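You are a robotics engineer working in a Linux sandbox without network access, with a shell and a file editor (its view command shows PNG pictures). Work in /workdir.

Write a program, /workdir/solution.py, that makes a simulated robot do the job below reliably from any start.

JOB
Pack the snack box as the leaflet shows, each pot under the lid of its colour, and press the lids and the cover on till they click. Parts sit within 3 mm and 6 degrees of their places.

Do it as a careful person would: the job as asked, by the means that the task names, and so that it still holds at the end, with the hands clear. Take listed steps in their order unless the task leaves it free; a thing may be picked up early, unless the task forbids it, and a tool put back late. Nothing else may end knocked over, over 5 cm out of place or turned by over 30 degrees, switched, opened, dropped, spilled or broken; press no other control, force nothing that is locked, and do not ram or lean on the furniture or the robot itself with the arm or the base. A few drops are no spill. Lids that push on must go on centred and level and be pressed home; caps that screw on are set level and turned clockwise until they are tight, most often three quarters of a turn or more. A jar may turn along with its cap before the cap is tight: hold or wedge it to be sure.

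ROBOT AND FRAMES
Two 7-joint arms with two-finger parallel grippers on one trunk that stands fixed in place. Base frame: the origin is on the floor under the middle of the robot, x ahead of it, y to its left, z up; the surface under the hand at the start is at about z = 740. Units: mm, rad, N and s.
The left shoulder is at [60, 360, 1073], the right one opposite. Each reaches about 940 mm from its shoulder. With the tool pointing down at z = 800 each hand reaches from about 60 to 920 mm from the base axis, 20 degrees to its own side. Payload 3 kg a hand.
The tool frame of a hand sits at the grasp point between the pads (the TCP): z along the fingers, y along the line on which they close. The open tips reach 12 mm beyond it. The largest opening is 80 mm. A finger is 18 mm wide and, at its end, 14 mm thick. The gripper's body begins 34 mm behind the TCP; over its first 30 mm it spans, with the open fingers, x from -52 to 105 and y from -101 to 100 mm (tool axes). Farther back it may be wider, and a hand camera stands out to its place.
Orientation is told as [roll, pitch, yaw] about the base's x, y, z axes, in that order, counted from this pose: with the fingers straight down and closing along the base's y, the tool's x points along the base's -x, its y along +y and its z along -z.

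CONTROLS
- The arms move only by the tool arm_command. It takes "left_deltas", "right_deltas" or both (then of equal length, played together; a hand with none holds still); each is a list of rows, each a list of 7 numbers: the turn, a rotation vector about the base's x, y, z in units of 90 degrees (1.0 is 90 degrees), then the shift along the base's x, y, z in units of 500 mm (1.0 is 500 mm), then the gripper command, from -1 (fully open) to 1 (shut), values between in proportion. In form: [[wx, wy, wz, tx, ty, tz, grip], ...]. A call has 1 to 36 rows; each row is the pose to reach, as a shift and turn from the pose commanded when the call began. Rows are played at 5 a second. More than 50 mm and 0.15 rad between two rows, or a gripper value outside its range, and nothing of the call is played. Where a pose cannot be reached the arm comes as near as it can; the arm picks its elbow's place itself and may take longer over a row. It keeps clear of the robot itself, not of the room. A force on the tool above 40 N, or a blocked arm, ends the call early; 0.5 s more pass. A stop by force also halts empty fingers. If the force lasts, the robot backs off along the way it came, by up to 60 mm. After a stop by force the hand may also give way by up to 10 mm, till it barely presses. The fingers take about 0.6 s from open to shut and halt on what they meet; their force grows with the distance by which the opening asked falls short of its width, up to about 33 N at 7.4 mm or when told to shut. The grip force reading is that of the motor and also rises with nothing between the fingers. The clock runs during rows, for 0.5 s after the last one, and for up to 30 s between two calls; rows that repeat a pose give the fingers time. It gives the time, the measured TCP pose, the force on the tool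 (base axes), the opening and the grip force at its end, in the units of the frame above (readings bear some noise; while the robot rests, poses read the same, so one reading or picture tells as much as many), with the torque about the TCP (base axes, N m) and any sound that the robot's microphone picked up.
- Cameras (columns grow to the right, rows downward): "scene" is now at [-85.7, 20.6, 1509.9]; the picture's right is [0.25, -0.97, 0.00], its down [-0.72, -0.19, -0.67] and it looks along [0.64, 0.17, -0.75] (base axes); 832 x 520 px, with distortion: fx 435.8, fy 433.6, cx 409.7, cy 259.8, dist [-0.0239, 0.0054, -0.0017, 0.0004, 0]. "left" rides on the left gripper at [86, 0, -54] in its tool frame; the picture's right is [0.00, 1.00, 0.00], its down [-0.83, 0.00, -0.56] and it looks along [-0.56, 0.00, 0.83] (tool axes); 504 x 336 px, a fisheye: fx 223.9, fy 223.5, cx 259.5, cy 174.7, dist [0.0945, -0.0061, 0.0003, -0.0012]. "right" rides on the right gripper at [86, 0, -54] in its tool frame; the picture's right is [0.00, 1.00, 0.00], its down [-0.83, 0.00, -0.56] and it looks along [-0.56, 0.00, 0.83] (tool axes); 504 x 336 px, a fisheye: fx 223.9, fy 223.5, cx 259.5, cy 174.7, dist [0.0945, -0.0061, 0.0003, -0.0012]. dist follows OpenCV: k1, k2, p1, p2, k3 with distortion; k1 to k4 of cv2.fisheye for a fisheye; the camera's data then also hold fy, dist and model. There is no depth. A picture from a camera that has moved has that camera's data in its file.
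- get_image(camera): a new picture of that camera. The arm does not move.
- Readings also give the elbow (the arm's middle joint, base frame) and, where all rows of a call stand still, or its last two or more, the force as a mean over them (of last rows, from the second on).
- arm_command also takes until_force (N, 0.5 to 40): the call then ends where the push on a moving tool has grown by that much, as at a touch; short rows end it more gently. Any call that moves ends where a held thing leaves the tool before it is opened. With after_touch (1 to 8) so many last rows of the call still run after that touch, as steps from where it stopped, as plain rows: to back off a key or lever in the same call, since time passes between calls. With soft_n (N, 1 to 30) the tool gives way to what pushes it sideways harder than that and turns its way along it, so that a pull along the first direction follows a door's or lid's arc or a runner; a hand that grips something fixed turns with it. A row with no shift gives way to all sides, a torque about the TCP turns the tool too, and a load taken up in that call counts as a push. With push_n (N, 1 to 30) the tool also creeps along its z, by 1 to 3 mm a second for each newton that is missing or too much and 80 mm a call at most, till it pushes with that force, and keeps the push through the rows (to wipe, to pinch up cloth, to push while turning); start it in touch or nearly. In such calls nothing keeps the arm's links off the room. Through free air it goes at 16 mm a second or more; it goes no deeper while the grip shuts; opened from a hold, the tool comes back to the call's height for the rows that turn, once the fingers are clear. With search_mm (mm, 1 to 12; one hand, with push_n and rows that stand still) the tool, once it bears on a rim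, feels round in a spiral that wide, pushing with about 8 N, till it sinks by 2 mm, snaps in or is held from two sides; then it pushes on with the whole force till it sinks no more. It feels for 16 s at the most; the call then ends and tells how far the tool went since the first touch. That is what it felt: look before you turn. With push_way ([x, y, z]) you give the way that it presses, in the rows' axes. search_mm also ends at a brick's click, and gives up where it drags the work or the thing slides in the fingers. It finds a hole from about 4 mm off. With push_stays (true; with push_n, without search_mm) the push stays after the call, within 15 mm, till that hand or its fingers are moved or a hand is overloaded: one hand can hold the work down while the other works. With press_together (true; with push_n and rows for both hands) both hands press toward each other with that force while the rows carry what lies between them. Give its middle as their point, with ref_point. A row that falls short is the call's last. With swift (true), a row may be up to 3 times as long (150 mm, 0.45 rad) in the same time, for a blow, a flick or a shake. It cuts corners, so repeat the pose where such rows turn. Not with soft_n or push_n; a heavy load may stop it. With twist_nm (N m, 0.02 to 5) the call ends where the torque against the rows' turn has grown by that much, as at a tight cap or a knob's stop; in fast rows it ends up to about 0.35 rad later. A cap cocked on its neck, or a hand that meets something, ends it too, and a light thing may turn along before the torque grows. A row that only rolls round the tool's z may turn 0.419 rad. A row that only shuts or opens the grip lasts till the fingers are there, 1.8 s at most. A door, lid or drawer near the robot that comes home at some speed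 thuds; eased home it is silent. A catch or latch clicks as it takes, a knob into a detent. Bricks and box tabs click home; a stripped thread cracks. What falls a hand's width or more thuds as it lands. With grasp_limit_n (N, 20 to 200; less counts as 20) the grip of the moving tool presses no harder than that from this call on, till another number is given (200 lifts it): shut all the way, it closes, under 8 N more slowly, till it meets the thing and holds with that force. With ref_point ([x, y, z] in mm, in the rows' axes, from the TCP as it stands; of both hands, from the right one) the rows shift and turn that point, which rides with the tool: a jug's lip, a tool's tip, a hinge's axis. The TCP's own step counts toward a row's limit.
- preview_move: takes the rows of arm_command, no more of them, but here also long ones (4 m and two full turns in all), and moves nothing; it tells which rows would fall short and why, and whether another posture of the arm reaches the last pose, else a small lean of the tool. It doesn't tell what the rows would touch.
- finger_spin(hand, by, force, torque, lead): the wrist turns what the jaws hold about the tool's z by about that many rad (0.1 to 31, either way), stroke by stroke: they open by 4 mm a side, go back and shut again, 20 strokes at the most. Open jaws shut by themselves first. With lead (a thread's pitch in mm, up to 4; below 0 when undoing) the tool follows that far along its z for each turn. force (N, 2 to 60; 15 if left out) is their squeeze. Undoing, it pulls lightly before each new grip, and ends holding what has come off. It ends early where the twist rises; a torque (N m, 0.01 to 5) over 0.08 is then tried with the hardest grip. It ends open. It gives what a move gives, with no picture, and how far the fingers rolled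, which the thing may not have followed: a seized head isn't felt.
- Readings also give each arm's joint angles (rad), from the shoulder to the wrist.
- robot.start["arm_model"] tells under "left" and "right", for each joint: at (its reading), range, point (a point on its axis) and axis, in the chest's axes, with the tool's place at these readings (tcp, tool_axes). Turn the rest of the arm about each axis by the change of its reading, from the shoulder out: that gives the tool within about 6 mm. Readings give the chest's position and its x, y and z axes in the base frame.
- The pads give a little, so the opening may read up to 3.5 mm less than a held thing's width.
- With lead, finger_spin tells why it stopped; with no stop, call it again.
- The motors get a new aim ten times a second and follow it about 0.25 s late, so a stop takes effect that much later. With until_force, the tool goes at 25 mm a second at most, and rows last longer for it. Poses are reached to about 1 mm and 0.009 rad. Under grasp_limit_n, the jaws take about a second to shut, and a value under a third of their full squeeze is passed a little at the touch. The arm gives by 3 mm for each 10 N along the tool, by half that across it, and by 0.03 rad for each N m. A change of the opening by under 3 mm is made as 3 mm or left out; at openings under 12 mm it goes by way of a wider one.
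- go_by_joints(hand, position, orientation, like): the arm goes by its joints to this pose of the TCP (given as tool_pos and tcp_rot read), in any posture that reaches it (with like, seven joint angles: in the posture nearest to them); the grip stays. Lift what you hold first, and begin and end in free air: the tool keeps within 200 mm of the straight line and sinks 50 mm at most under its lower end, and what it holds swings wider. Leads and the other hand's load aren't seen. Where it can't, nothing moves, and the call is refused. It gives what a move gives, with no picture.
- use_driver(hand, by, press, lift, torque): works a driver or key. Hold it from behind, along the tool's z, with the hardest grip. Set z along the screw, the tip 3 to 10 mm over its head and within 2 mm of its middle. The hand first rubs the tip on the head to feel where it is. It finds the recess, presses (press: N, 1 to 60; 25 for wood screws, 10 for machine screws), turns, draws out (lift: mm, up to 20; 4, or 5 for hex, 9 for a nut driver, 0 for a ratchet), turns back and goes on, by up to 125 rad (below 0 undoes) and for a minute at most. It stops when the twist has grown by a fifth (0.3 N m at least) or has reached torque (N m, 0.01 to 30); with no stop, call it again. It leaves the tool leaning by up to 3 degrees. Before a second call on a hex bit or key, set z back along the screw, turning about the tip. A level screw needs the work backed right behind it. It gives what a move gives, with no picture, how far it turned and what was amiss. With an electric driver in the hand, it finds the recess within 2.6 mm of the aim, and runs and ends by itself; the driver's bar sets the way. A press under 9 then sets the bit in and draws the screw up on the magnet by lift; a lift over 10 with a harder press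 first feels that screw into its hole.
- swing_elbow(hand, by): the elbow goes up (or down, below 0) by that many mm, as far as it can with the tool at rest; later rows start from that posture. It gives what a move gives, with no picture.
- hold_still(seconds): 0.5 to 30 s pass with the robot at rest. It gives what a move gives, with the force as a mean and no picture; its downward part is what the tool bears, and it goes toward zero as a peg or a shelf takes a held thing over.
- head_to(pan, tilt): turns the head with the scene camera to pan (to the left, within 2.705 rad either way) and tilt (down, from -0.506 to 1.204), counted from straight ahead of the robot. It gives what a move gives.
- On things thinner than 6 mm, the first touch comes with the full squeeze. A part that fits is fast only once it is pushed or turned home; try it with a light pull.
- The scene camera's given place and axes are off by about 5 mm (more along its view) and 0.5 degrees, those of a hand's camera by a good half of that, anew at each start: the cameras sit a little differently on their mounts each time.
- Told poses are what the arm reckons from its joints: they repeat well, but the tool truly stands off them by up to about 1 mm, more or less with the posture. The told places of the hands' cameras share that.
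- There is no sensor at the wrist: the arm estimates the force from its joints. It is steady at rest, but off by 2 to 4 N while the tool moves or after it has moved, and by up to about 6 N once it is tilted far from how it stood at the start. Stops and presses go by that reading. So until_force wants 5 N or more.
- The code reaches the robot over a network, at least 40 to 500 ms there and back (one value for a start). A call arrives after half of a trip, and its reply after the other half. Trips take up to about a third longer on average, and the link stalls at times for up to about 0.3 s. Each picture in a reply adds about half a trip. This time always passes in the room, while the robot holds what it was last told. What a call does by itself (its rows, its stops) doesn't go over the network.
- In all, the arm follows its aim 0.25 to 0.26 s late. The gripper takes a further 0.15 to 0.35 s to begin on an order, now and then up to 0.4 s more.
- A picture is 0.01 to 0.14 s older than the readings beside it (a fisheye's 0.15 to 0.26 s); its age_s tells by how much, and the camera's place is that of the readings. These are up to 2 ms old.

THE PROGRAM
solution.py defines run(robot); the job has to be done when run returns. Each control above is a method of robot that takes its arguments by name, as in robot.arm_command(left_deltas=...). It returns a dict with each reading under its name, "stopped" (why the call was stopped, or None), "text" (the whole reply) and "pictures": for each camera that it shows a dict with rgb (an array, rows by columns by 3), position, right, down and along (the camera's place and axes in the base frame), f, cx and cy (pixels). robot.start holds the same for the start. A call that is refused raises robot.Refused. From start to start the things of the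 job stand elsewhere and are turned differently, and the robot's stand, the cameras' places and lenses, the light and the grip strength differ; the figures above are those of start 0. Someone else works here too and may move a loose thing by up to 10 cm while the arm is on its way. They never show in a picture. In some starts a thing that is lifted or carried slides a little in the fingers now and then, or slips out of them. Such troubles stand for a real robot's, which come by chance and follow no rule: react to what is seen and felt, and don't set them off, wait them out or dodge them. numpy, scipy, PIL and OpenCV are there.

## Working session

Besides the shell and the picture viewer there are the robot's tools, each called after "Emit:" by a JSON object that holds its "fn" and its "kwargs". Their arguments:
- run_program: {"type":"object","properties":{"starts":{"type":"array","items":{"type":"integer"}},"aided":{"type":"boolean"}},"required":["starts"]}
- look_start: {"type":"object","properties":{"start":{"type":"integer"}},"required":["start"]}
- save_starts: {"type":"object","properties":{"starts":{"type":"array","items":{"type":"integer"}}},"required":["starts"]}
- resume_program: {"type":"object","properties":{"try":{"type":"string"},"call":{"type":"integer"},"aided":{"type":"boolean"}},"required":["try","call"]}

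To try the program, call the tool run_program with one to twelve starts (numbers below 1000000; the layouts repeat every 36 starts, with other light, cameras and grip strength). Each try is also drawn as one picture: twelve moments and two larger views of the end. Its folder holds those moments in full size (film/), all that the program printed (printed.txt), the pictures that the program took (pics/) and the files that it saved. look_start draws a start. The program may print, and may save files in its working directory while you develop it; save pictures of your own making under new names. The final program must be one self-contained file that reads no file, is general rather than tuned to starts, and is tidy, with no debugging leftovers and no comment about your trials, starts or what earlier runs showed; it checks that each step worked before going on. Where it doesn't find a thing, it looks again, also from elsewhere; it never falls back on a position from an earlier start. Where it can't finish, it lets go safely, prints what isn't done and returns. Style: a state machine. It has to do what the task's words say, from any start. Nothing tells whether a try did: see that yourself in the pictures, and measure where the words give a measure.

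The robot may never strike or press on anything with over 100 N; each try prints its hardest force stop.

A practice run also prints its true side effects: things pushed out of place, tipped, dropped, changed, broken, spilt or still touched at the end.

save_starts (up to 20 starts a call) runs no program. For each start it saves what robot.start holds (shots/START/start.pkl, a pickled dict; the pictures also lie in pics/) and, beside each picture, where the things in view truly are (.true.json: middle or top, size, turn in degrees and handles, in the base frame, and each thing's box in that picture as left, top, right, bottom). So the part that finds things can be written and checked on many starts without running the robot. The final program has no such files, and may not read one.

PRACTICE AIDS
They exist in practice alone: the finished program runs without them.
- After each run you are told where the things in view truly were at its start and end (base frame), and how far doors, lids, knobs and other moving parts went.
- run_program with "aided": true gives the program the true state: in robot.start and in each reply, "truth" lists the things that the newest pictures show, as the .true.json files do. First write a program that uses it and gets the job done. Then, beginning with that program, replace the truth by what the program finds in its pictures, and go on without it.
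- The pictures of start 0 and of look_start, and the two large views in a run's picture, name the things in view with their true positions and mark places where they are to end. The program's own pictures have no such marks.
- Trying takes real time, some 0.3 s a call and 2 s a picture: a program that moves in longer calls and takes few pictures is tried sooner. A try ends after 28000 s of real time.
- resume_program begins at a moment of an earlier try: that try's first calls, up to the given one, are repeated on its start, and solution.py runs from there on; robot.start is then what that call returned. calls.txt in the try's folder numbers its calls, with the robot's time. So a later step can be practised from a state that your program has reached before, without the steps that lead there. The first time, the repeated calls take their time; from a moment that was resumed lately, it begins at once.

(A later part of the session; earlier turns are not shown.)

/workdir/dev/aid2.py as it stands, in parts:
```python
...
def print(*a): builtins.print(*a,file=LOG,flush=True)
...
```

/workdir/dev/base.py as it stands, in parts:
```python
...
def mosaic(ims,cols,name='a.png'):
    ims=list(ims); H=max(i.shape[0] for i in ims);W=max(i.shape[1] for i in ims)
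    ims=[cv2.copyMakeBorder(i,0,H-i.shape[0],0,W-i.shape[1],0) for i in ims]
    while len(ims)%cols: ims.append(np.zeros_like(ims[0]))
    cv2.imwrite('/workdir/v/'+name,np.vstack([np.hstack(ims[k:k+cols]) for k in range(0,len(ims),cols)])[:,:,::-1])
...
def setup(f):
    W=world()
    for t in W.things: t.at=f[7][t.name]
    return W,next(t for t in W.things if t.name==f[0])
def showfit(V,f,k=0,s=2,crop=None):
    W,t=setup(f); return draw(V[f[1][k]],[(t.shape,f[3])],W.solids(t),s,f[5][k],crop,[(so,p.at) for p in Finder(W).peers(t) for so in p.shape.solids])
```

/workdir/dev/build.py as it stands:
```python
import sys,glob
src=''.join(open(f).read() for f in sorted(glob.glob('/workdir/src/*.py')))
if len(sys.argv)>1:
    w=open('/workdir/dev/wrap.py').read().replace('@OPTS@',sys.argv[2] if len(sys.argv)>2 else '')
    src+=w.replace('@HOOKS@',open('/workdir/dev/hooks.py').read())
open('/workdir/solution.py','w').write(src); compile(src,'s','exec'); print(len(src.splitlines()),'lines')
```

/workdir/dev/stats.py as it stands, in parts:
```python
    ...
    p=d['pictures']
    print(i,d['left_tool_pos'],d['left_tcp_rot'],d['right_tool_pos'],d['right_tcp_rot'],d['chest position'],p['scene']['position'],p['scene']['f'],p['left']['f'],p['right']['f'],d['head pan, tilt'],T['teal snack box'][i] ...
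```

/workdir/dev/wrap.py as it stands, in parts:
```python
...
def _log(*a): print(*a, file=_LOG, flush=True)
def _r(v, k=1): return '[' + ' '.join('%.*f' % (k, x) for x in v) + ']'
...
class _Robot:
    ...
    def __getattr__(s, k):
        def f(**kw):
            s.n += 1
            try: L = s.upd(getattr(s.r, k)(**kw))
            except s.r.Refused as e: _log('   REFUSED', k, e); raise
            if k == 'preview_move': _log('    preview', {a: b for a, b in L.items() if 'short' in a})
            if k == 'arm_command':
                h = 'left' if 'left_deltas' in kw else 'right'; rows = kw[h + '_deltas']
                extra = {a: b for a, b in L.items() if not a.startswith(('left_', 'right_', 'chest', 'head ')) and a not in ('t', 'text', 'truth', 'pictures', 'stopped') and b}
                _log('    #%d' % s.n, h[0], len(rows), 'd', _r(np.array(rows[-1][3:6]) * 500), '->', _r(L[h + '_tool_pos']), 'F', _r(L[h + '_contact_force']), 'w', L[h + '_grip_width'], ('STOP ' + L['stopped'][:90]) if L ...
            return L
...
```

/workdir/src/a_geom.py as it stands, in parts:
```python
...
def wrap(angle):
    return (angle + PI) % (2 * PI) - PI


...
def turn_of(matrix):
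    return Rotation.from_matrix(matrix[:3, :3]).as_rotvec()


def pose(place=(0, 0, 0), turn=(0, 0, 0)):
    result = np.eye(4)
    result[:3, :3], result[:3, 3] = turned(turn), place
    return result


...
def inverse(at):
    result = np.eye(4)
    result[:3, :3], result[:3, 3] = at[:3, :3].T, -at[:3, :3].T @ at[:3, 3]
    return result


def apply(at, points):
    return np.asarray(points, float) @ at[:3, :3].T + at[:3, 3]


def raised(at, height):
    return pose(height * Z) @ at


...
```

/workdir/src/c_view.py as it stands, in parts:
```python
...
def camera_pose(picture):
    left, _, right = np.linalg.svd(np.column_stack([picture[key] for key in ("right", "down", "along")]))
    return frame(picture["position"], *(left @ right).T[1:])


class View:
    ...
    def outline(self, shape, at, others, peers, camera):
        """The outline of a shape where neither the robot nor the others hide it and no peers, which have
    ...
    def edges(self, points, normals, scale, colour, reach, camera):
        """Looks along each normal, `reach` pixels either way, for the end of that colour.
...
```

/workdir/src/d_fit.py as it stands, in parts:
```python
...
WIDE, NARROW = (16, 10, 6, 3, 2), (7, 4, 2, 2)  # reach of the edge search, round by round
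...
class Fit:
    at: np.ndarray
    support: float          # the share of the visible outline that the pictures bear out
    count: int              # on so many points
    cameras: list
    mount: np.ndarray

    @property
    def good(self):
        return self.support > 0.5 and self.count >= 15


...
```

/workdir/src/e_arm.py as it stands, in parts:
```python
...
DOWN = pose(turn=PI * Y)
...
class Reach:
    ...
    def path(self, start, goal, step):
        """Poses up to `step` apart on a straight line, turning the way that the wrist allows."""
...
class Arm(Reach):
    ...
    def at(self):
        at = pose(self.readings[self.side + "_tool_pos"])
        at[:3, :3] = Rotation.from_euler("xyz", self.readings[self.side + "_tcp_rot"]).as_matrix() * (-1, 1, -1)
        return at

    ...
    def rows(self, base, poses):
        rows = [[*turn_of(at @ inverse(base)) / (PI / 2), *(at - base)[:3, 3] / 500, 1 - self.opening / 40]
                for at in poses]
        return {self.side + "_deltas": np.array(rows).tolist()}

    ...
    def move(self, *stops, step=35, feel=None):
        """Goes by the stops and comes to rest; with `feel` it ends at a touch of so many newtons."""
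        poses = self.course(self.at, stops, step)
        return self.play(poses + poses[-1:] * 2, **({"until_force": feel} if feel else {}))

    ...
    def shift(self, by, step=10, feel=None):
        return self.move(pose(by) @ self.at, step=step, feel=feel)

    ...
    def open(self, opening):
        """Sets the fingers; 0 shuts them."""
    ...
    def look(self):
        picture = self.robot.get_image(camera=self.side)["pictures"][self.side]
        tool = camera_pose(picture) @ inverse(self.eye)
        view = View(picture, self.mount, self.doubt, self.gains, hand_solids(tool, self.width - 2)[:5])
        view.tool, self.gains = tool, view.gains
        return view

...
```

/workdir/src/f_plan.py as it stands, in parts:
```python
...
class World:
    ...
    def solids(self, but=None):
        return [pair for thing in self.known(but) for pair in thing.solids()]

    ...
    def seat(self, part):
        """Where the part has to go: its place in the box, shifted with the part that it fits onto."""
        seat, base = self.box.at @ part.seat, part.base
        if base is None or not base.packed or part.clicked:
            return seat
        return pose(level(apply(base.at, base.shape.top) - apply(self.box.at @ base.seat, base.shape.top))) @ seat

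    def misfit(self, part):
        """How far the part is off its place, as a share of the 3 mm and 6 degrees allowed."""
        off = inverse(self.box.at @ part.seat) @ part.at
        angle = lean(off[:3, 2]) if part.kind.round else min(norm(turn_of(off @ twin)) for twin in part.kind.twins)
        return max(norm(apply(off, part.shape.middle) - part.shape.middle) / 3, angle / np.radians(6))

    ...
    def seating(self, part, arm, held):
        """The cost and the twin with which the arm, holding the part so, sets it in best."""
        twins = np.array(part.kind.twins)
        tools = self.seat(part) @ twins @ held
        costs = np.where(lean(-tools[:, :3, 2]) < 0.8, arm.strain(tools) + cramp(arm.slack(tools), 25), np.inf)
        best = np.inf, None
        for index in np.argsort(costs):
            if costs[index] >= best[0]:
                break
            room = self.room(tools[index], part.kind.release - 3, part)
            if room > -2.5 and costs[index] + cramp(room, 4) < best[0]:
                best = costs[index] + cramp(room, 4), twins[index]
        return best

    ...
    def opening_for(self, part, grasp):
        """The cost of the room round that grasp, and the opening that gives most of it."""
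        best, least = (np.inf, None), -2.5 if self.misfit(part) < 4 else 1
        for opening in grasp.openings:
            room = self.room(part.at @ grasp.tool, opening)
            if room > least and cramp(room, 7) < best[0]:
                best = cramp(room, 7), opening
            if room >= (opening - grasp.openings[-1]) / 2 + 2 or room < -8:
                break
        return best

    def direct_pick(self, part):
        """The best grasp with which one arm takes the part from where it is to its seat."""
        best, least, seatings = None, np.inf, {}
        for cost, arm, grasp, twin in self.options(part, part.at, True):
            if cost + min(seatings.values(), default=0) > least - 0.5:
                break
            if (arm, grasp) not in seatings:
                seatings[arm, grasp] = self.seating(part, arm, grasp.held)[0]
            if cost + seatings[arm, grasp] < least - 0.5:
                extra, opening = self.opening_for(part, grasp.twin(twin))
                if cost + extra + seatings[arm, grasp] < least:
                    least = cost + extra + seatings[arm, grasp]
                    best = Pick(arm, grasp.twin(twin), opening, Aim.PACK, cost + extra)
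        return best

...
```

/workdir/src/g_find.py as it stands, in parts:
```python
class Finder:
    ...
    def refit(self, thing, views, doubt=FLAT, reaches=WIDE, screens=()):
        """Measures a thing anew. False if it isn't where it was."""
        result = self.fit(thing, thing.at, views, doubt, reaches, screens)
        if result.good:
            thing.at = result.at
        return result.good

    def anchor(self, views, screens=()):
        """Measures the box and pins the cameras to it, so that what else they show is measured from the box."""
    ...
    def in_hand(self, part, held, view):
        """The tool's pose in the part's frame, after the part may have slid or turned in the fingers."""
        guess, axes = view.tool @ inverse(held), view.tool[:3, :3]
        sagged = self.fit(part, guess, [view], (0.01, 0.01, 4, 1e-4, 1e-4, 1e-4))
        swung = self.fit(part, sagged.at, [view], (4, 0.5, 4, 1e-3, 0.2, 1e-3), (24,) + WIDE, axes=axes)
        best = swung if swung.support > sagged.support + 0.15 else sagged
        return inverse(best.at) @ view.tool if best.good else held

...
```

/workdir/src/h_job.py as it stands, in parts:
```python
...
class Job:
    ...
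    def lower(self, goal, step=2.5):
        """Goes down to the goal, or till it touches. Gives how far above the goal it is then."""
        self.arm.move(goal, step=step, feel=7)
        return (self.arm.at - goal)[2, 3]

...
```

```bash
cd /workdir; python3 - <<'E'
s=open('src/f_plan.py').read()
s=s.replace("if cost + min(seatings.values(), default=0) > least - 0.5:","if cost > least - 1:")
s=s.replace("if room > -2.5 and costs[index]","if room > -1.8 and costs[index]").replace("-2.5 if self.misfit(part)","-1.8 if self.misfit(part)")
open('src/f_plan.py','w').write(s)
s=open('dev/wrap.py').read()
s=s.replace("not a.startswith(('left_', 'right_', 'chest', 'head '))","not a.startswith(('left', 'right', 'chest', 'head '))").replace("L['stopped'][:90])","L['stopped'][11:17]+L['stopped'].split(':')[-1][:32])")
open('dev/wrap.py','w').write(s)
E
cat > dev/hooks.py <<'E'
def _before_insert(self):
    world, arm, part, kind = self.world, self.arm, self.part, self.part.kind
    rng=np.random.default_rng(1)
    if part.name=='white divider':
        # tracked command vs measured
        arm.move(raised(arm.at,-60),step=2.5,feel=0.5)
        c=arm.at; g0=raised(c,25)
        def go(g,step=10):
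            nonlocal c
            P=arm.path(c,g,step); P+=P[-1:]*2
            r=self.robot.r.arm_command(**arm.rows(c,P)); self.robot.n+=1; arm.readings.update(r); c=g
            return _r((arm.at-c)[:3,3])+_r(turn_of(arm.at@inverse(c))*1000,0)
        for k in range(10):
            g=pose((*rng.uniform(-1.5,1.5,2),0))@g0
            _log('  EXP',go(raised(g,20)),go(raised(g,8),2.5),go(raised(g,0),2.5),go(raised(g,-10),2.5))
        go(raised(g0,-25))
    offs=[(x,0) for x in (0,-1.6,1.6,-1.2,1.2,-.8,.8,-.4,.4,0)]+[(0,y) for y in (-2,2,-1.5,1.5,-1,1,-.5,.5)]
    for off in offs:
        view = arm.look(); _quiet[0]+=1
        self.held = self.finder.in_hand(part, self.held, view)
        load = [(solid, view.tool @ inverse(self.held)) for solid in part.shape.bulk]
        self.finder.anchor([view], load)
        if part.base: self.finder.refit(part.base, [view], (1, 1, 0.1, 0.01, 0.01, 0.01), NARROW, load)
        _quiet[0]-=1
        goal = world.seat(part) @ pose((*off, 0)) @ self.held
        arm.move(raised(goal, kind.entry + 4))
        h=self.lower(raised(goal, 2),2)
        o=inverse(world.seat(part))@arm.at@inverse(self.held); sgn=np.sign(world.seat(part)[:3,0]@(arm.at@inverse(self.held))[:3,0])
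        _log('  TRY',off,'at',_r(o[:3,3]),'turn',_r(turn_of(o)*1000,0),'held',_r(self.held[:3,3]),'box',_r(world.box.at[:3,3]),'white',_r((inverse(world.box.at)@raised(world.parts[0].at,0)@pose(30*Z))[:2,3]) if part.base else '')
        arm.shift((raised(goal, kind.hover) - arm.at)[2, 3] * Z)
def _before_plan(self):
    if self.part.name=='ice pack': raise SystemExit
E
python3 dev/build.py dev
```

```text
1769 lines
```

Emit:
{"fn": "run_program", "kwargs": {"starts": [2,6], "aided": true}}

```text
start 2: the program ran to its end; ended at 686 s after 375 calls; force stops 0; side effects: none; picture: runs/013_start2/film.png
truly, at the start (base frame, mm): teal snack box middle [489.0, 33.0, 757.0], turned -154.0 degrees; white divider middle [680.0, 67.0, 759.0], turned -103.0 degrees; yellow divider middle [723.0, 57.0, 759.0], turned -103.0 degrees; ice pack middle [782.0, 398.0, 763.0], turned -171.0 degrees; green toddler spoon middle [772.0, 176.0, 746.0], turned 64.0 degrees; orange toddler fork middle [713.0, 436.0, 746.0], turned 4.0 degrees; red snack pot middle [474.0, -235.0, 762.0], turned 170.0 degrees; green snack pot middle [643.0, -384.0, 762.0], turned -165.0 degrees; yellow snack pot middle [843.0, -284.0, 762.0], turned 42.0 degrees; purple snack pot middle [558.0, -238.0, 762.0], turned 5.0 degrees; red pot lid middle [641.0, -267.0, 745.0], turned -153.0 degrees; green pot lid middle [756.0, -64.0, 745.0], turned -140.0 degrees; yellow pot lid middle [726.0, -160.0, 745.0], turned -154.0 degrees; purple pot lid middle [490.0, -327.0, 745.0], turned -45.0 degrees; snack box cover middle [534.0, 300.0, 776.0], turned -135.0 degrees; small drainer middle [701.0, 62.0, 746.0], turned -103.0 degrees
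truly, at the end (base frame, mm): teal snack box middle [489.0, 36.0, 757.0], turned -151.0 degrees; white divider middle [531.0, 60.0, 759.0], turned -151.0 degrees; yellow divider middle [402.0, 141.0, 755.0], turned -135.0 degrees; ice pack middle [782.0, 398.0, 763.0], turned -171.0 degrees; green toddler spoon middle [772.0, 176.0, 746.0], turned 64.0 degrees; orange toddler fork middle [713.0, 436.0, 746.0], turned 4.0 degrees; red snack pot middle [474.0, -235.0, 762.0], turned 170.0 degrees; green snack pot middle [643.0, -384.0, 762.0], turned -165.0 degrees; yellow snack pot middle [843.0, -284.0, 762.0], turned 42.0 degrees; purple snack pot middle [558.0, -238.0, 762.0], turned 5.0 degrees; red pot lid middle [641.0, -267.0, 745.0], turned -153.0 degrees; green pot lid middle [756.0, -64.0, 745.0], turned -140.0 degrees; yellow pot lid middle [726.0, -160.0, 745.0], turned -154.0 degrees; purple pot lid middle [490.0, -327.0, 745.0], turned -45.0 degrees; snack box cover middle [534.0, 300.0, 776.0], turned -135.0 degrees
Giving up: the yellow divider doesn't go in
Not done: yellow divider, ice pack, spoon, fork, red pot, green pot, yellow pot, purple pot, red lid, green lid, yellow lid, purple lid, cover

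start 6: the program ran to its end; ended at 530 s after 294 calls; force stops 0; side effects: none; picture: runs/013_start6/film.png
truly, at the start (base frame, mm): teal snack box middle [488.0, 22.0, 757.0], turned -98.0 degrees; white divider middle [654.0, 3.0, 759.0], turned -85.0 degrees; yellow divider middle [697.0, 7.0, 759.0], turned -85.0 degrees; ice pack middle [727.0, 232.0, 763.0], turned 100.0 degrees; green toddler spoon middle [667.0, 330.0, 746.0], turned -23.0 degrees; orange toddler fork middle [657.0, 109.0, 746.0], turned 95.0 degrees; red snack pot middle [535.0, -181.0, 762.0], turned -155.0 degrees; green snack pot middle [356.0, -253.0, 762.0], turned 1.0 degrees; yellow snack pot middle [571.0, -322.0, 762.0], turned -166.0 degrees; purple snack pot middle [661.0, -168.0, 762.0], turned -31.0 degrees; red pot lid middle [680.0, -355.0, 745.0], turned 103.0 degrees; green pot lid middle [789.0, -100.0, 745.0], turned 147.0 degrees; yellow pot lid middle [824.0, -298.0, 745.0], turned -40.0 degrees; purple pot lid middle [437.0, -273.0, 745.0], turned -94.0 degrees; snack box cover middle [480.0, 326.0, 776.0], turned -43.0 degrees; small drainer middle [676.0, 5.0, 746.0], turned -85.0 degrees
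truly, at the end (base frame, mm): teal snack box middle [481.0, 35.0, 757.0], turned -98.0 degrees; white divider middle [488.0, 83.0, 759.0], turned -98.0 degrees; yellow divider middle [488.0, 83.0, 759.0], turned -8.0 degrees; ice pack middle [727.0, 232.0, 763.0], turned 100.0 degrees; green toddler spoon middle [667.0, 330.0, 746.0], turned -23.0 degrees; orange toddler fork middle [657.0, 109.0, 746.0], turned 95.0 degrees; red snack pot middle [535.0, -181.0, 762.0], turned -155.0 degrees; green snack pot middle [356.0, -253.0, 762.0], turned 1.0 degrees; yellow snack pot middle [571.0, -322.0, 762.0], turned -166.0 degrees; purple snack pot middle [661.0, -168.0, 762.0], turned -31.0 degrees; red pot lid middle [680.0, -355.0, 745.0], turned 103.0 degrees; green pot lid middle [789.0, -100.0, 745.0], turned 147.0 degrees; yellow pot lid middle [824.0, -298.0, 745.0], turned -40.0 degrees; purple pot lid middle [437.0, -273.0, 745.0], turned -94.0 degrees; snack box cover middle [480.0, 326.0, 776.0], turned -43.0 degrees; small drainer middle [676.0, 5.0, 746.0], turned -85.0 degrees
```

```bash
cd /workdir; for s in 2 6; do grep -E "EXP|TRY|RESULT|^INSERT|Trace|Error" runs/013_start$s/log.txt | cut -c1-175; done
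```

```text
INSERT white divider left #56 t127
  EXP [-0.1 0.5 0.2][-1 2 0] [-0.0 0.2 -0.3][-1 2 0] [0.3 0.3 0.1][0 0 0] [0.1 0.5 -0.1][0 0 0]
  EXP [0.6 -0.0 -0.1][-1 2 0] [0.3 0.2 0.3][0 0 0] [0.4 0.1 0.2][0 0 0] [0.1 0.2 -0.2][-1 2 0]
  EXP [0.2 0.6 0.2][-1 2 0] [0.4 0.4 0.2][0 0 0] [0.2 0.4 0.1][0 0 0] [-0.0 0.4 0.4][0 0 0]
  EXP [-0.3 0.5 -0.5][0 0 0] [0.0 0.6 -0.1][-1 2 0] [0.4 0.8 0.4][0 0 0] [0.2 0.2 0.0][0 0 0]
  EXP [0.3 0.6 -0.3][0 0 0] [0.5 0.9 0.1][-1 2 0] [-0.3 -0.1 -0.1][0 0 0] [-0.1 0.3 0.0][0 0 0]
  EXP [-0.2 0.4 0.2][-1 2 0] [0.0 0.3 -0.5][-1 2 0] [-0.2 0.3 0.4][0 0 0] [-0.2 0.3 0.2][-1 2 0]
  EXP [0.1 0.4 -0.3][-1 2 0] [0.2 0.3 -0.2][-1 2 0] [0.3 0.1 0.2][0 0 0] [0.1 0.3 0.1][0 0 0]
  EXP [-0.0 0.2 0.2][-1 2 0] [0.5 0.3 0.3][-1 2 0] [0.5 0.6 0.5][0 0 0] [0.2 0.5 -0.3][0 0 0]
  EXP [-0.4 0.3 -0.1][0 0 0] [0.2 0.4 0.4][-1 2 0] [0.4 0.6 -0.4][0 0 0] [0.3 -0.0 -0.1][0 0 0]
  EXP [-0.0 0.2 0.3][-1 2 0] [0.3 0.0 -0.2][-1 2 0] [-0.4 0.7 0.0][0 0 0] [-0.6 0.5 -0.4][-1 2 0]
  TRY (0, 0) at [0.4 0.0 2.5] turn [-3 0 3] held [-0.0 -0.0 27.9] box [489.2 32.2 740.2] white 
  TRY (-1.6, 0) at [-1.5 0.7 21.7] turn [-3 7 -1] held [-0.0 -0.0 29.0] box [489.9 31.5 740.4] white 
  TRY (1.6, 0) at [1.5 -0.4 21.4] turn [6 -6 -1] held [-0.0 -0.0 28.8] box [489.8 31.2 740.4] white 
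  TRY (-1.2, 0) at [-0.8 0.4 21.7] turn [1 7 0] held [-0.0 -0.0 29.0] box [489.9 31.2 740.5] white 
  TRY (1.2, 0) at [1.1 0.1 3.0] turn [-3 -1 -1] held [-0.0 -0.0 28.9] box [489.9 31.0 740.5] white 
  TRY (-0.8, 0) at [-0.4 -0.2 21.8] turn [5 -5 -1] held [-0.0 -0.0 29.1] box [489.9 29.9 740.7] white 
  TRY (0.8, 0) at [0.9 -0.0 2.4] turn [0 -1 -3] held [-0.0 -0.0 28.9] box [489.8 30.1 740.8] white 
  TRY (-0.4, 0) at [-0.5 0.2 20.6] turn [-1 6 -2] held [-0.0 -0.0 29.3] box [489.9 29.2 740.7] white 
  TRY (0.4, 0) at [0.5 0.2 1.9] turn [-2 -3 6] held [-0.0 -0.0 29.1] box [490.1 29.0 740.7] white 
  TRY (0, 0) at [-0.2 0.2 20.9] turn [6 1 1] held [-0.0 -0.0 29.6] box [490.9 28.0 740.6] white 
  TRY (0, -2) at [0.0 -2.0 2.3] turn [0 1 -1] held [-0.0 -0.0 29.5] box [490.8 27.9 740.8] white 
  TRY (0, 2) at [-0.7 3.2 23.7] turn [-1 4 2] held [-0.0 -0.0 28.9] box [490.8 28.8 740.6] white 
  TRY (0, -1.5) at [0.2 -1.6 2.1] turn [-0 -5 1] held [-0.0 -0.0 29.1] box [490.4 28.7 740.7] white 
  TRY (0, 1.5) at [-0.4 1.9 23.9] turn [1 2 -2] held [-0.0 -0.0 28.7] box [490.5 29.2 740.6] white 
  TRY (0, -1) at [0.0 -0.7 20.3] turn [-2 2 4] held [-0.0 -0.0 29.0] box [490.3 29.3 740.8] white 
  TRY (0, 1) at [-1.2 1.4 21.4] turn [1 -3 -0] held [-0.0 -0.0 29.7] box [490.4 29.3 740.8] white 
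  TRY (0, -0.5) at [0.0 -0.2 19.7] turn [0 -3 -1] held [-0.0 -0.0 29.5] box [490.3 29.4 740.8] white 
  TRY (0, 0.5) at [0.4 0.1 19.6] turn [-2 -0 -8] held [-0.0 -0.0 29.7] box [491.1 29.4 740.6] white 
  RESULT white divider True misfit 0.57 seen [0.4 -0.7 1.6] true [0.7 -0.1 0.0] yaw 0 tilt 0
INSERT yellow divider left #202 t405
  TRY (0, 0) at [0.4 0.4 27.9] turn [0 -1 1] held [-16.0 -0.0 28.5] box [493.0 29.0 740.8] white [-48.1 -1.2]
  TRY (-1.6, 0) at [-2.0 -0.2 21.4] turn [2 7 -6] held [-16.0 -0.0 29.3] box [493.2 29.1 740.6] white [-47.9 -1.3]
  TRY (1.6, 0) at [1.5 -0.1 2.9] turn [-1 -2 3] held [-16.0 -0.0 29.6] box [493.1 28.8 740.5] white [-47.9 -1.3]
  TRY (-1.2, 0) at [-1.1 -0.5 20.8] turn [2 5 -4] held [-16.0 -0.0 29.4] box [492.5 29.5 740.8] white [-47.9 -1.3]
  TRY (1.2, 0) at [1.6 -0.3 2.1] turn [-3 -3 -2] held [-16.0 -0.0 29.4] box [492.9 29.4 740.6] white [-47.8 -1.5]
  TRY (-0.8, 0) at [0.5 0.7 20.0] turn [0 -3 3] held [-16.0 -0.0 29.4] box [491.9 30.4 740.7] white [-47.8 -1.6]
  TRY (0.8, 0) at [1.7 0.5 27.5] turn [1 3 -0] held [-16.0 -0.0 29.3] box [491.6 31.2 740.6] white [-48.2 -1.5]
  TRY (-0.4, 0) at [0.9 0.2 20.3] turn [-3 -4 -3] held [-16.0 -0.0 29.3] box [491.6 31.1 740.7] white [-48.2 -1.3]
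  TRY (0.4, 0) at [1.1 -0.2 19.2] turn [4 -1 3] held [-16.0 -0.0 29.3] box [491.5 31.4 740.6] white [-48.2 -1.7]
  TRY (0, 0) at [0.6 -0.5 19.0] turn [-5 5 -8] held [-16.0 -0.0 29.4] box [491.4 31.9 740.8] white [-48.0 -1.5]
  TRY (0, -2) at [1.7 -1.8 27.5] turn [2 -11 -3] held [-16.0 -0.0 29.2] box [490.9 32.3 740.6] white [-48.0 -1.6]
  TRY (0, 2) at [0.6 1.3 27.4] turn [-1 -4 -2] held [-16.0 -0.0 29.3] box [491.2 32.4 740.7] white [-48.0 -1.5]
  TRY (0, -1.5) at [0.4 -1.5 27.4] turn [-1 -4 -2] held [-16.0 -0.0 29.2] box [491.3 32.4 740.7] white [-47.9 -1.7]
  TRY (0, 1.5) at [0.9 1.3 27.2] turn [-5 3 3] held [-16.0 -0.0 29.3] box [491.0 32.3 740.7] white [-48.2 -1.6]
  TRY (0, -1) at [0.7 -1.3 27.5] turn [2 -1 3] held [-16.0 -0.0 29.4] box [491.2 32.4 740.5] white [-48.1 -1.6]
  TRY (0, 1) at [1.0 1.0 27.4] turn [5 -6 2] held [-16.0 -0.0 29.4] box [491.2 32.3 740.6] white [-48.2 -1.5]
  TRY (0, -0.5) at [0.5 -0.3 19.4] turn [3 5 0] held [-16.0 -0.0 29.3] box [491.6 32.3 740.6] white [-48.2 -1.6]
  TRY (0, 0.5) at [0.3 1.1 27.6] turn [-0 -4 -2] held [-16.0 -0.0 29.3] box [491.5 32.7 740.7] white [-48.0 -1.5]
INSERT white divider left #57 t119
  EXP [-0.0 0.1 -0.2][0 0 0] [-0.1 0.0 -0.4][0 0 0] [-0.3 0.0 0.4][0 0 0] [-0.3 -0.2 -0.7][0 2 -0]
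  EXP [0.1 -0.0 -0.1][0 0 0] [-0.0 -0.0 0.2][0 0 0] [-0.2 0.1 -0.4][0 0 0] [0.1 -0.0 0.0][0 0 0]
  EXP [-0.4 -0.6 -0.1][0 0 0] [0.3 -0.1 -0.2][0 0 0] [0.2 -0.2 -0.2][0 0 0] [0.1 0.0 0.2][0 0 0]
  EXP [-0.3 0.1 0.0][0 0 0] [-0.5 0.3 0.1][0 0 0] [-0.5 0.3 0.3][0 0 0] [-0.5 0.2 0.2][0 0 0]
  EXP [-0.2 0.3 0.1][0 0 0] [-0.3 0.2 -0.3][0 0 0] [-0.0 -0.1 -0.2][0 0 0] [-0.2 0.0 -0.4][0 0 0]
  EXP [-0.1 -0.3 -0.2][0 0 0] [-0.2 -0.5 0.2][0 0 0] [-0.4 -0.4 0.2][0 0 0] [-0.3 -0.2 -0.1][0 0 0]
  EXP [0.2 0.1 0.1][0 0 0] [0.1 0.0 -0.3][0 0 0] [0.2 0.1 -0.3][0 0 0] [-0.2 0.0 0.2][0 2 -0]
  EXP [0.3 0.0 -0.5][0 0 0] [0.4 0.0 -0.4][0 0 0] [0.1 -0.1 0.3][0 0 0] [-0.0 0.1 -0.5][0 0 0]
  EXP [-0.1 0.1 0.1][0 0 0] [-0.2 0.1 -0.3][0 0 0] [-0.3 0.1 0.0][0 0 0] [-0.3 0.1 -0.2][0 0 0]
  EXP [-0.5 0.4 -0.2][0 0 0] [-0.4 0.3 0.4][0 0 0] [-0.9 0.3 -0.1][0 0 0] [-0.6 0.2 -0.4][0 2 -0]
  TRY (0, 0) at [-0.0 -0.1 1.6] turn [-2 -4 3] held [0.0 0.0 28.3] box [488.9 22.0 739.9] white 
  TRY (-1.6, 0) at [-1.1 0.6 19.1] turn [5 12 3] held [0.0 0.0 28.7] box [489.7 22.3 740.0] white 
  TRY (1.6, 0) at [1.9 0.2 2.0] turn [4 -3 3] held [0.0 0.0 28.4] box [489.7 22.9 739.8] white 
  TRY (-1.2, 0) at [-0.2 0.2 19.7] turn [-1 3 -4] held [0.1 0.0 28.4] box [490.0 22.7 739.8] white 
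  TRY (1.2, 0) at [1.3 0.2 1.8] turn [-1 3 -2] held [0.1 0.0 28.3] box [490.2 22.9 739.8] white 
  TRY (-0.8, 0) at [0.4 0.2 18.7] turn [1 -6 1] held [0.1 0.0 28.2] box [490.8 22.5 739.9] white 
  TRY (0.8, 0) at [0.4 0.3 2.3] turn [-2 2 3] held [0.1 0.0 28.5] box [491.0 22.9 739.7] white 
  TRY (-0.4, 0) at [0.1 0.2 2.4] turn [3 2 -6] held [0.1 0.0 28.6] box [491.8 22.9 739.8] white 
  TRY (0.4, 0) at [0.2 0.2 2.3] turn [1 3 0] held [0.1 0.0 28.5] box [492.4 23.5 739.9] white 
  TRY (0, 0) at [-0.1 0.3 1.8] turn [-1 0 1] held [0.1 0.0 28.3] box [492.7 24.0 739.8] white 
  TRY (0, -2) at [0.2 -2.6 2.5] turn [-1 2 -1] held [0.1 0.0 28.3] box [493.8 24.8 739.7] white 
  TRY (0, 2) at [0.4 2.7 23.0] turn [4 -4 0] held [0.1 0.0 28.4] box [491.9 25.5 739.7] white 
  TRY (0, -1.5) at [0.0 -1.4 2.5] turn [-2 -3 2] held [0.1 0.0 28.5] box [492.0 25.6 739.7] white 
  TRY (0, 1.5) at [-0.2 1.3 20.0] turn [4 6 -6] held [0.1 0.0 28.7] box [490.9 26.4 739.8] white 
  TRY (0, -1) at [0.7 -0.7 2.1] turn [-4 4 -6] held [0.1 0.0 28.5] box [491.4 26.7 739.7] white 
  TRY (0, 1) at [-0.0 1.4 20.6] turn [6 2 -1] held [0.1 0.0 28.6] box [490.9 27.3 739.7] white 
  TRY (0, -0.5) at [-0.6 -0.6 2.4] turn [3 3 -1] held [0.1 0.0 28.4] box [491.0 26.9 739.6] white 
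  TRY (0, 0.5) at [-0.4 1.1 2.5] turn [5 -7 -2] held [0.1 0.0 27.4] box [491.1 28.3 739.8] white 
  RESULT white divider True misfit 0.24 seen [-0.7 0.1 0.2] true [0.2 0.5 0.0] yaw -1 tilt 0
INSERT yellow divider left #196 t380
  TRY (0, 0) at [0.8 0.1 19.5] turn [4 -2 4] held [-15.2 0.0 28.1] box [492.3 30.9 740.3] white [-49.7 -0.3]
  TRY (-1.6, 0) at [-1.1 -0.5 22.4] turn [-6 2 -1] held [-15.2 0.0 28.1] box [491.1 31.6 740.1] white [-49.7 -0.5]
  TRY (1.6, 0) at [1.9 -0.1 1.7] turn [3 2 4] held [-15.2 0.0 28.2] box [491.3 31.9 740.2] white [-49.6 -0.3]
  TRY (-1.2, 0) at [-1.1 0.3 22.1] turn [-5 -1 1] held [-15.2 0.0 28.1] box [490.0 32.1 740.2] white [-49.6 -0.5]
  TRY (1.2, 0) at [0.8 0.4 1.8] turn [1 3 -3] held [-15.2 -0.0 28.1] box [490.2 32.1 740.2] white [-49.7 -0.3]
  TRY (-0.8, 0) at [0.7 -0.0 19.0] turn [2 3 2] held [-15.2 -0.0 28.0] box [489.1 32.7 740.0] white [-49.7 -0.5]
  TRY (0.8, 0) at [0.6 -0.3 13.1] turn [-3 -4 3] held [-15.2 -0.0 28.0] box [487.3 33.4 740.0] white [-49.7 -0.4]
  TRY (-0.4, 0) at [0.6 -0.2 19.9] turn [3 6 -6] held [-15.2 -0.0 28.0] box [486.3 33.3 739.8] white [-49.6 -0.3]
  TRY (0.4, 0) at [1.7 -0.4 28.1] turn [-1 -5 4] held [-15.2 -0.0 28.3] box [485.9 33.7 740.0] white [-49.8 -0.3]
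  TRY (0, 0) at [0.3 -0.5 13.0] turn [-1 -1 0] held [-15.2 -0.0 28.2] box [486.0 33.7 740.2] white [-49.8 -0.4]
  TRY (0, -2) at [1.0 -2.6 28.7] turn [2 -3 5] held [-15.2 -0.0 28.1] box [484.8 33.8 740.1] white [-49.5 -0.4]
  TRY (0, 2) at [0.9 2.2 28.4] turn [1 -3 -0] held [-15.2 -0.0 28.3] box [484.5 33.7 740.1] white [-49.2 -0.4]
  TRY (0, -1.5) at [0.7 -1.2 28.3] turn [1 -3 -0] held [-15.2 -0.0 28.0] box [484.5 33.8 740.2] white [-49.5 -0.5]
  TRY (0, 1.5) at [0.2 1.2 28.4] turn [-1 2 -1] held [-15.2 -0.0 28.1] box [484.6 33.7 740.2] white [-49.3 -0.5]
  TRY (0, -1) at [0.5 -1.1 28.3] turn [4 -4 1] held [-15.2 -0.0 28.2] box [484.5 33.7 740.3] white [-49.4 -0.4]
  TRY (0, 1) at [0.6 0.4 28.3] turn [0 6 2] held [-15.2 -0.0 28.1] box [484.5 33.8 740.1] white [-49.2 -0.4]
  TRY (0, -0.5) at [0.6 -0.1 20.0] turn [-6 1 3] held [-15.2 -0.0 28.2] box [484.3 33.8 740.1] white [-49.1 -0.5]
  TRY (0, 0.5) at [0.2 0.6 28.3] turn [4 1 0] held [-15.2 -0.0 28.2] box [484.1 33.9 740.2] white [-49.2 -0.3]
  RESULT yellow divider True misfit 0.24 seen [-0.6 0.2 0.4] true [0.3 -0.5 0.0] yaw 0 tilt 0
```

```bash
cd /workdir/dev; cat > /tmp/q.py <<'E'
exec(open('base.py').read())
for run in ('013_start2','013_start6'):
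    V,F=load(run); out=[]; last=None
    for k,f in enumerate(F[:-1]):
        if 'divider' in f[0] and F[k+1][0]==f[0] and len(f[1])==1 and F[k+1][1]==f[1]:
            g=F[k+1]; o=inverse(f[2])@g[3]; t=V[f[1][0]].T[f[0]]
            if f[0]!=last: out.append('\n'+f[0]); last=f[0]
            out.append('(%.2f/%.2f p%.1f|%d x%.1f)'%(f[4],g[4],np.degrees(turn_of(o)[1]),t['tilt'],o[0,3]))
    print(' '.join(out))
V,F=load('013_start2')
ims=[showfit(V,f,s=2)[:,200:810] for f in F if f[0]=='yellow divider' and len(f[1])==1][2:5:2]
mosaic(ims,2)
E
python3 /tmp/q.py
```

```text
white divider (0.88/0.91 p0.2|0 x0.7) (0.88/0.92 p-0.3|0 x1.1) (0.90/0.91 p0.2|1 x0.8) (0.95/1.00 p-0.7|1 x1.1) (0.93/0.98 p-0.8|0 x1.1) (0.89/0.98 p-1.0|1 x1.3) (0.95/1.00 p-0.5|0 x0.9) (0.93/0.99 p-0.7|0 x1.1) (0.94/0.99 p-0.8|0 x1.3) (0.86/0.96 p-0.9|0 x1.4) (0.90/0.98 p-0.8|0 x1.3) (0.95/1.00 p-0.2|0 x0.9) (0.95/1.00 p0.4|0 x0.8) (0.94/1.00 p0.3|0 x0.9) (0.94/1.00 p0.3|1 x0.8) (0.95/1.00 p0.6|1 x0.8) (0.93/1.00 p0.4|0 x0.9) (0.95/1.00 p0.2|1 x1.0) (0.95/1.00 p0.4|1 x1.1) (0.92/1.00 p0.5|1 x1.0) 
yellow divider (0.83/0.84 p1.1|0 x1.2) (0.75/0.84 p1.0|1 x1.4) (0.81/0.84 p1.7|0 x-0.0) (0.81/0.84 p1.8|0 x1.1) (0.81/0.86 p1.6|0 x1.2) (0.80/0.85 p0.7|0 x1.1) (0.85/0.92 p1.8|0 x1.1) (0.80/0.84 p1.4|0 x1.2) (0.82/0.86 p1.0|0 x1.3) (0.82/0.81 p1.9|0 x1.1) (0.85/0.90 p2.0|1 x1.0) (0.80/0.88 p1.1|0 x1.4) (0.80/0.85 p1.5|1 x1.2) (0.85/0.92 p2.2|0 x1.0) (0.78/0.83 p0.9|1 x1.3) (0.87/0.91 p1.7|0 x1.1) (0.78/0.86 p0.3|1 x1.4) (0.80/0.85 p0.9|1 x1.3) (0.82/0.85 p1.2|0 x1.2) (0.80/0.85 p1.9|0 x1.0) (0.82/0.88 p1.7|1 x1.1) (0.78/0.84 p1.7|0 x0.9) (0.83/0.86 p2.1|1 x0.9) (0.77/0.83 p0.5|1 x1.3) (0.83/0.90 p1.8|0 x1.1) (0.78/0.86 p1.5|1 x1.2) (0.85/0.88 p1.7|1 x1.2) (0.83/0.88 p1.6|1 x1.2) (0.87/0.91 p1.4|1 x1.2) (0.78/0.85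 p2.0|1 x1.0) (0.77/0.84 p1.6|1 x1.2) (0.77/0.83 p0.2|1 x1.4)

white divider (0.97/0.99 p0.2|1 x-0.9) (0.98/0.97 p1.0|0 x-0.8) (1.00/0.99 p0.3|0 x-0.8) (0.99/0.98 p0.3|0 x-0.9) (0.97/0.97 p0.3|1 x-0.7) (0.99/0.99 p0.4|1 x-0.9) (0.99/0.99 p1.8|1 x-1.4) (0.99/0.99 p1.7|2 x-1.3) (0.97/0.99 p1.7|2 x-1.3) (0.99/0.98 p1.7|2 x-1.2) (0.98/0.99 p1.7|2 x-1.2) (0.96/0.98 p1.6|2 x-1.1) (0.98/0.97 p1.8|1 x-1.6) (0.98/1.00 p0.9|1 x-0.9) (0.97/0.96 p1.9|2 x-1.5) (0.99/0.99 p1.5|2 x-1.2) (0.97/0.99 p1.8|2 x-1.4) (0.95/0.99 p3.2|3 x-1.4) (0.91/0.99 p3.8|3 x-1.7) 
yellow divider (0.97/0.94 p-0.7|0 x0.5) (0.95/0.94 p-0.2|0 x0.1) (0.90/0.89 p-0.3|0 x0.3) (0.92/0.94 p-0.0|0 x-0.1) (0.95/0.95 p-0.4|0 x0.3) (0.95/0.97 p-0.0|1 x-0.2) (0.94/0.92 p-0.2|1 x-0.1) (0.94/0.94 p-0.2|0 x-0.0) (0.95/0.93 p-0.0|1 x0.1) (0.90/0.90 p-0.1|1 x0.1) (0.94/0.92 p-0.3|1 x0.1) (0.92/0.92 p-0.2|1 x0.3) (0.94/0.94 p-0.1|0 x-0.1) (0.94/0.92 p-0.3|0 x0.1) (0.93/0.92 p-0.2|1 x0.2) (0.92/0.90 p-0.5|0 x0.3) (0.94/0.92 p-0.4|1 x0.4) (0.92/0.92 p-0.2|1 x0.2) (0.95/0.92 p-0.3|1 x0.3) (0.92/0.93 p-0.1|1 x0.1) (0.94/0.90 p0.2|0 x-0.2)
```

View /workdir/v/a.png

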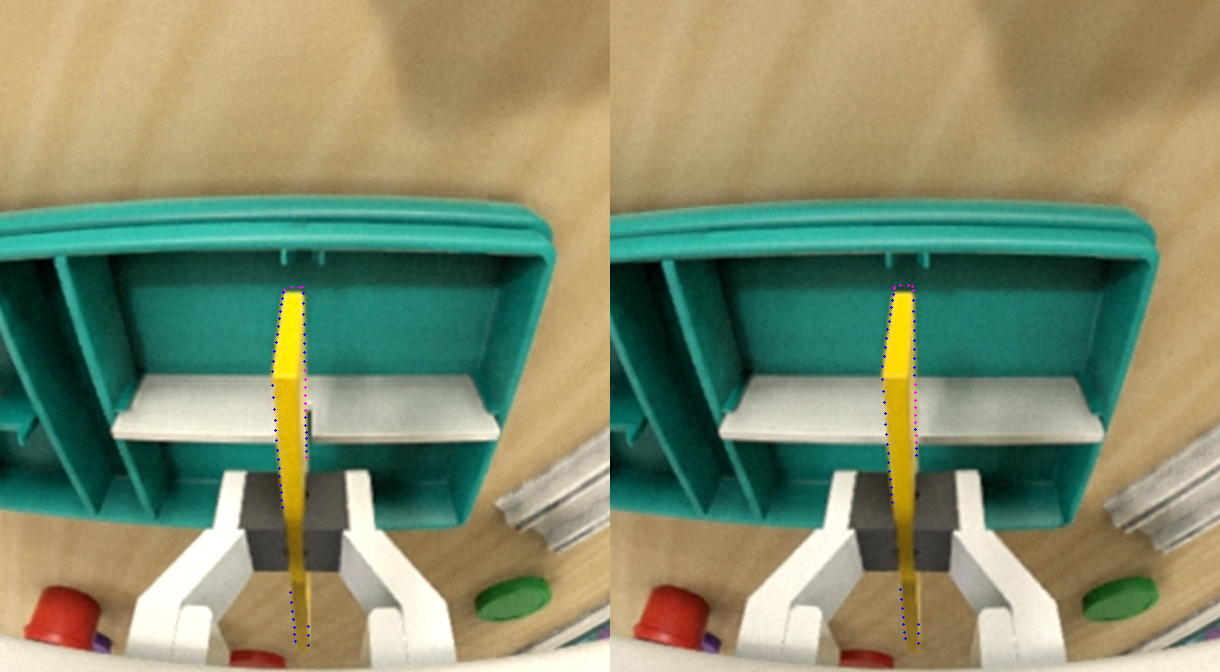

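```bash
cd /workdir/dev; cat > /tmp/q.py <<'E'
exec(open('base.py').read())
def ends(W,t,v,at,cam):
    P,N,sc=v.outline(t.shape,at,W.solids(t),[],cam); off,ok=v.edges(P,N,sc,t.shape.colour,4,cam)
    fw=-(cam@inverse(EYE))[:3,0]; c=N@fw; L=apply(inverse(at),P); s=np.abs(N@at[:3,1])>0.8
    f=lambda m:'%.1f(%d)'%(np.median((off*sc)[m&ok]),(m&ok).sum()) if (m&ok).any() else '-'
    near=(P-apply(at,t.shape.middle))@fw
    return 'near '+f((near<-50)&~s)+' far '+f((near>50)&~s)+' sides '+f(s)
st=pickle.load(open('../shots/2/start.pkl','rb'))
EYE=inverse(pose(st['left_tool_pos'])@DOWN)@camera_pose(st['pictures']['left'])
for run in ('012_start2','013_start2','012_start6','013_start6'):
    V,F=load(run)
    for name in('white divider','yellow divider'):
        G=[f for f in F if f[0]==name and len(f[1])==1 and not f[6] or f[0]==name and len(f[1])==1][:60]
        G=[f for f in G if name=='white divider' or True]
        h,g,i=G[0],G[1],G[2]; W,t=setup(g)
        print(run,name,'hover',ends(W,t,V[h[1][0]],h[3],h[5][0]),'| grasp',ends(W,t,V[g[1][0]],g[3],g[5][0]),'cam',(inverse(V[g[1][0]].at)@g[5][0])[:3,3].round(1),end=' ')
        W,t=setup(i); print('| inhand',ends(W,t,V[i[1][0]],i[2],V[i[1][0]].at))
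E
python3 /tmp/q.py
```

```text
012_start2 white divider hover near -0.1(2) far -0.2(2) sides -0.1(34) | grasp near -0.1(3) far 0.1(1) sides -0.1(42) cam [-0. -0.  0.] | inhand near -1.0(3) far 0.2(1) sides 0.0(84)
012_start2 yellow divider hover near -0.3(2) far -0.6(2) sides -0.1(79) | grasp near -0.3(4) far -0.3(1) sides -0.2(78) cam [-0.   0.  -0.1] | inhand near -0.4(4) far -1.7(2) sides -0.2(73)
013_start2 white divider hover near -0.1(2) far -0.3(2) sides -0.1(35) | grasp near -0.1(2) far -0.1(2) sides -0.2(41) cam [-0.  0. -0.] | inhand near -0.1(4) far -2.9(1) sides -0.4(83)
013_start2 yellow divider hover near -0.2(2) far -0.5(2) sides -0.1(82) | grasp near -0.2(2) far - sides -0.2(69) cam [ 0.   0.  -0.1] | inhand near -0.4(2) far - sides -0.3(56)
012_start6 white divider hover near -0.1(2) far -0.3(2) sides 0.0(65) | grasp near 0.0(3) far -0.1(1) sides 0.0(58) cam [ 0.  0. -0.] | inhand near 0.7(3) far -1.1(1) sides 0.1(86)
012_start6 yellow divider hover near -0.1(2) far -0.9(2) sides 0.1(82) | grasp near -0.0(4) far -0.2(1) sides 0.0(131) cam [ 0.  0. -0.] | inhand near 0.5(4) far -0.9(1) sides 0.0(74)
013_start6 white divider hover near -0.1(2) far -0.2(2) sides 0.1(61) | grasp near 0.0(3) far -0.0(1) sides 0.0(54) cam [-0.  0. -0.] | inhand near 0.9(3) far -0.4(1) sides 0.1(84)
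013_start6 yellow divider hover near -2.9(1) far 0.5(2) sides 0.4(112) | grasp near -0.0(4) far -0.8(1) sides 0.0(79) cam [-0.  0. -0.] | inhand near 0.7(4) far -0.9(1) sides -0.0(55)
```

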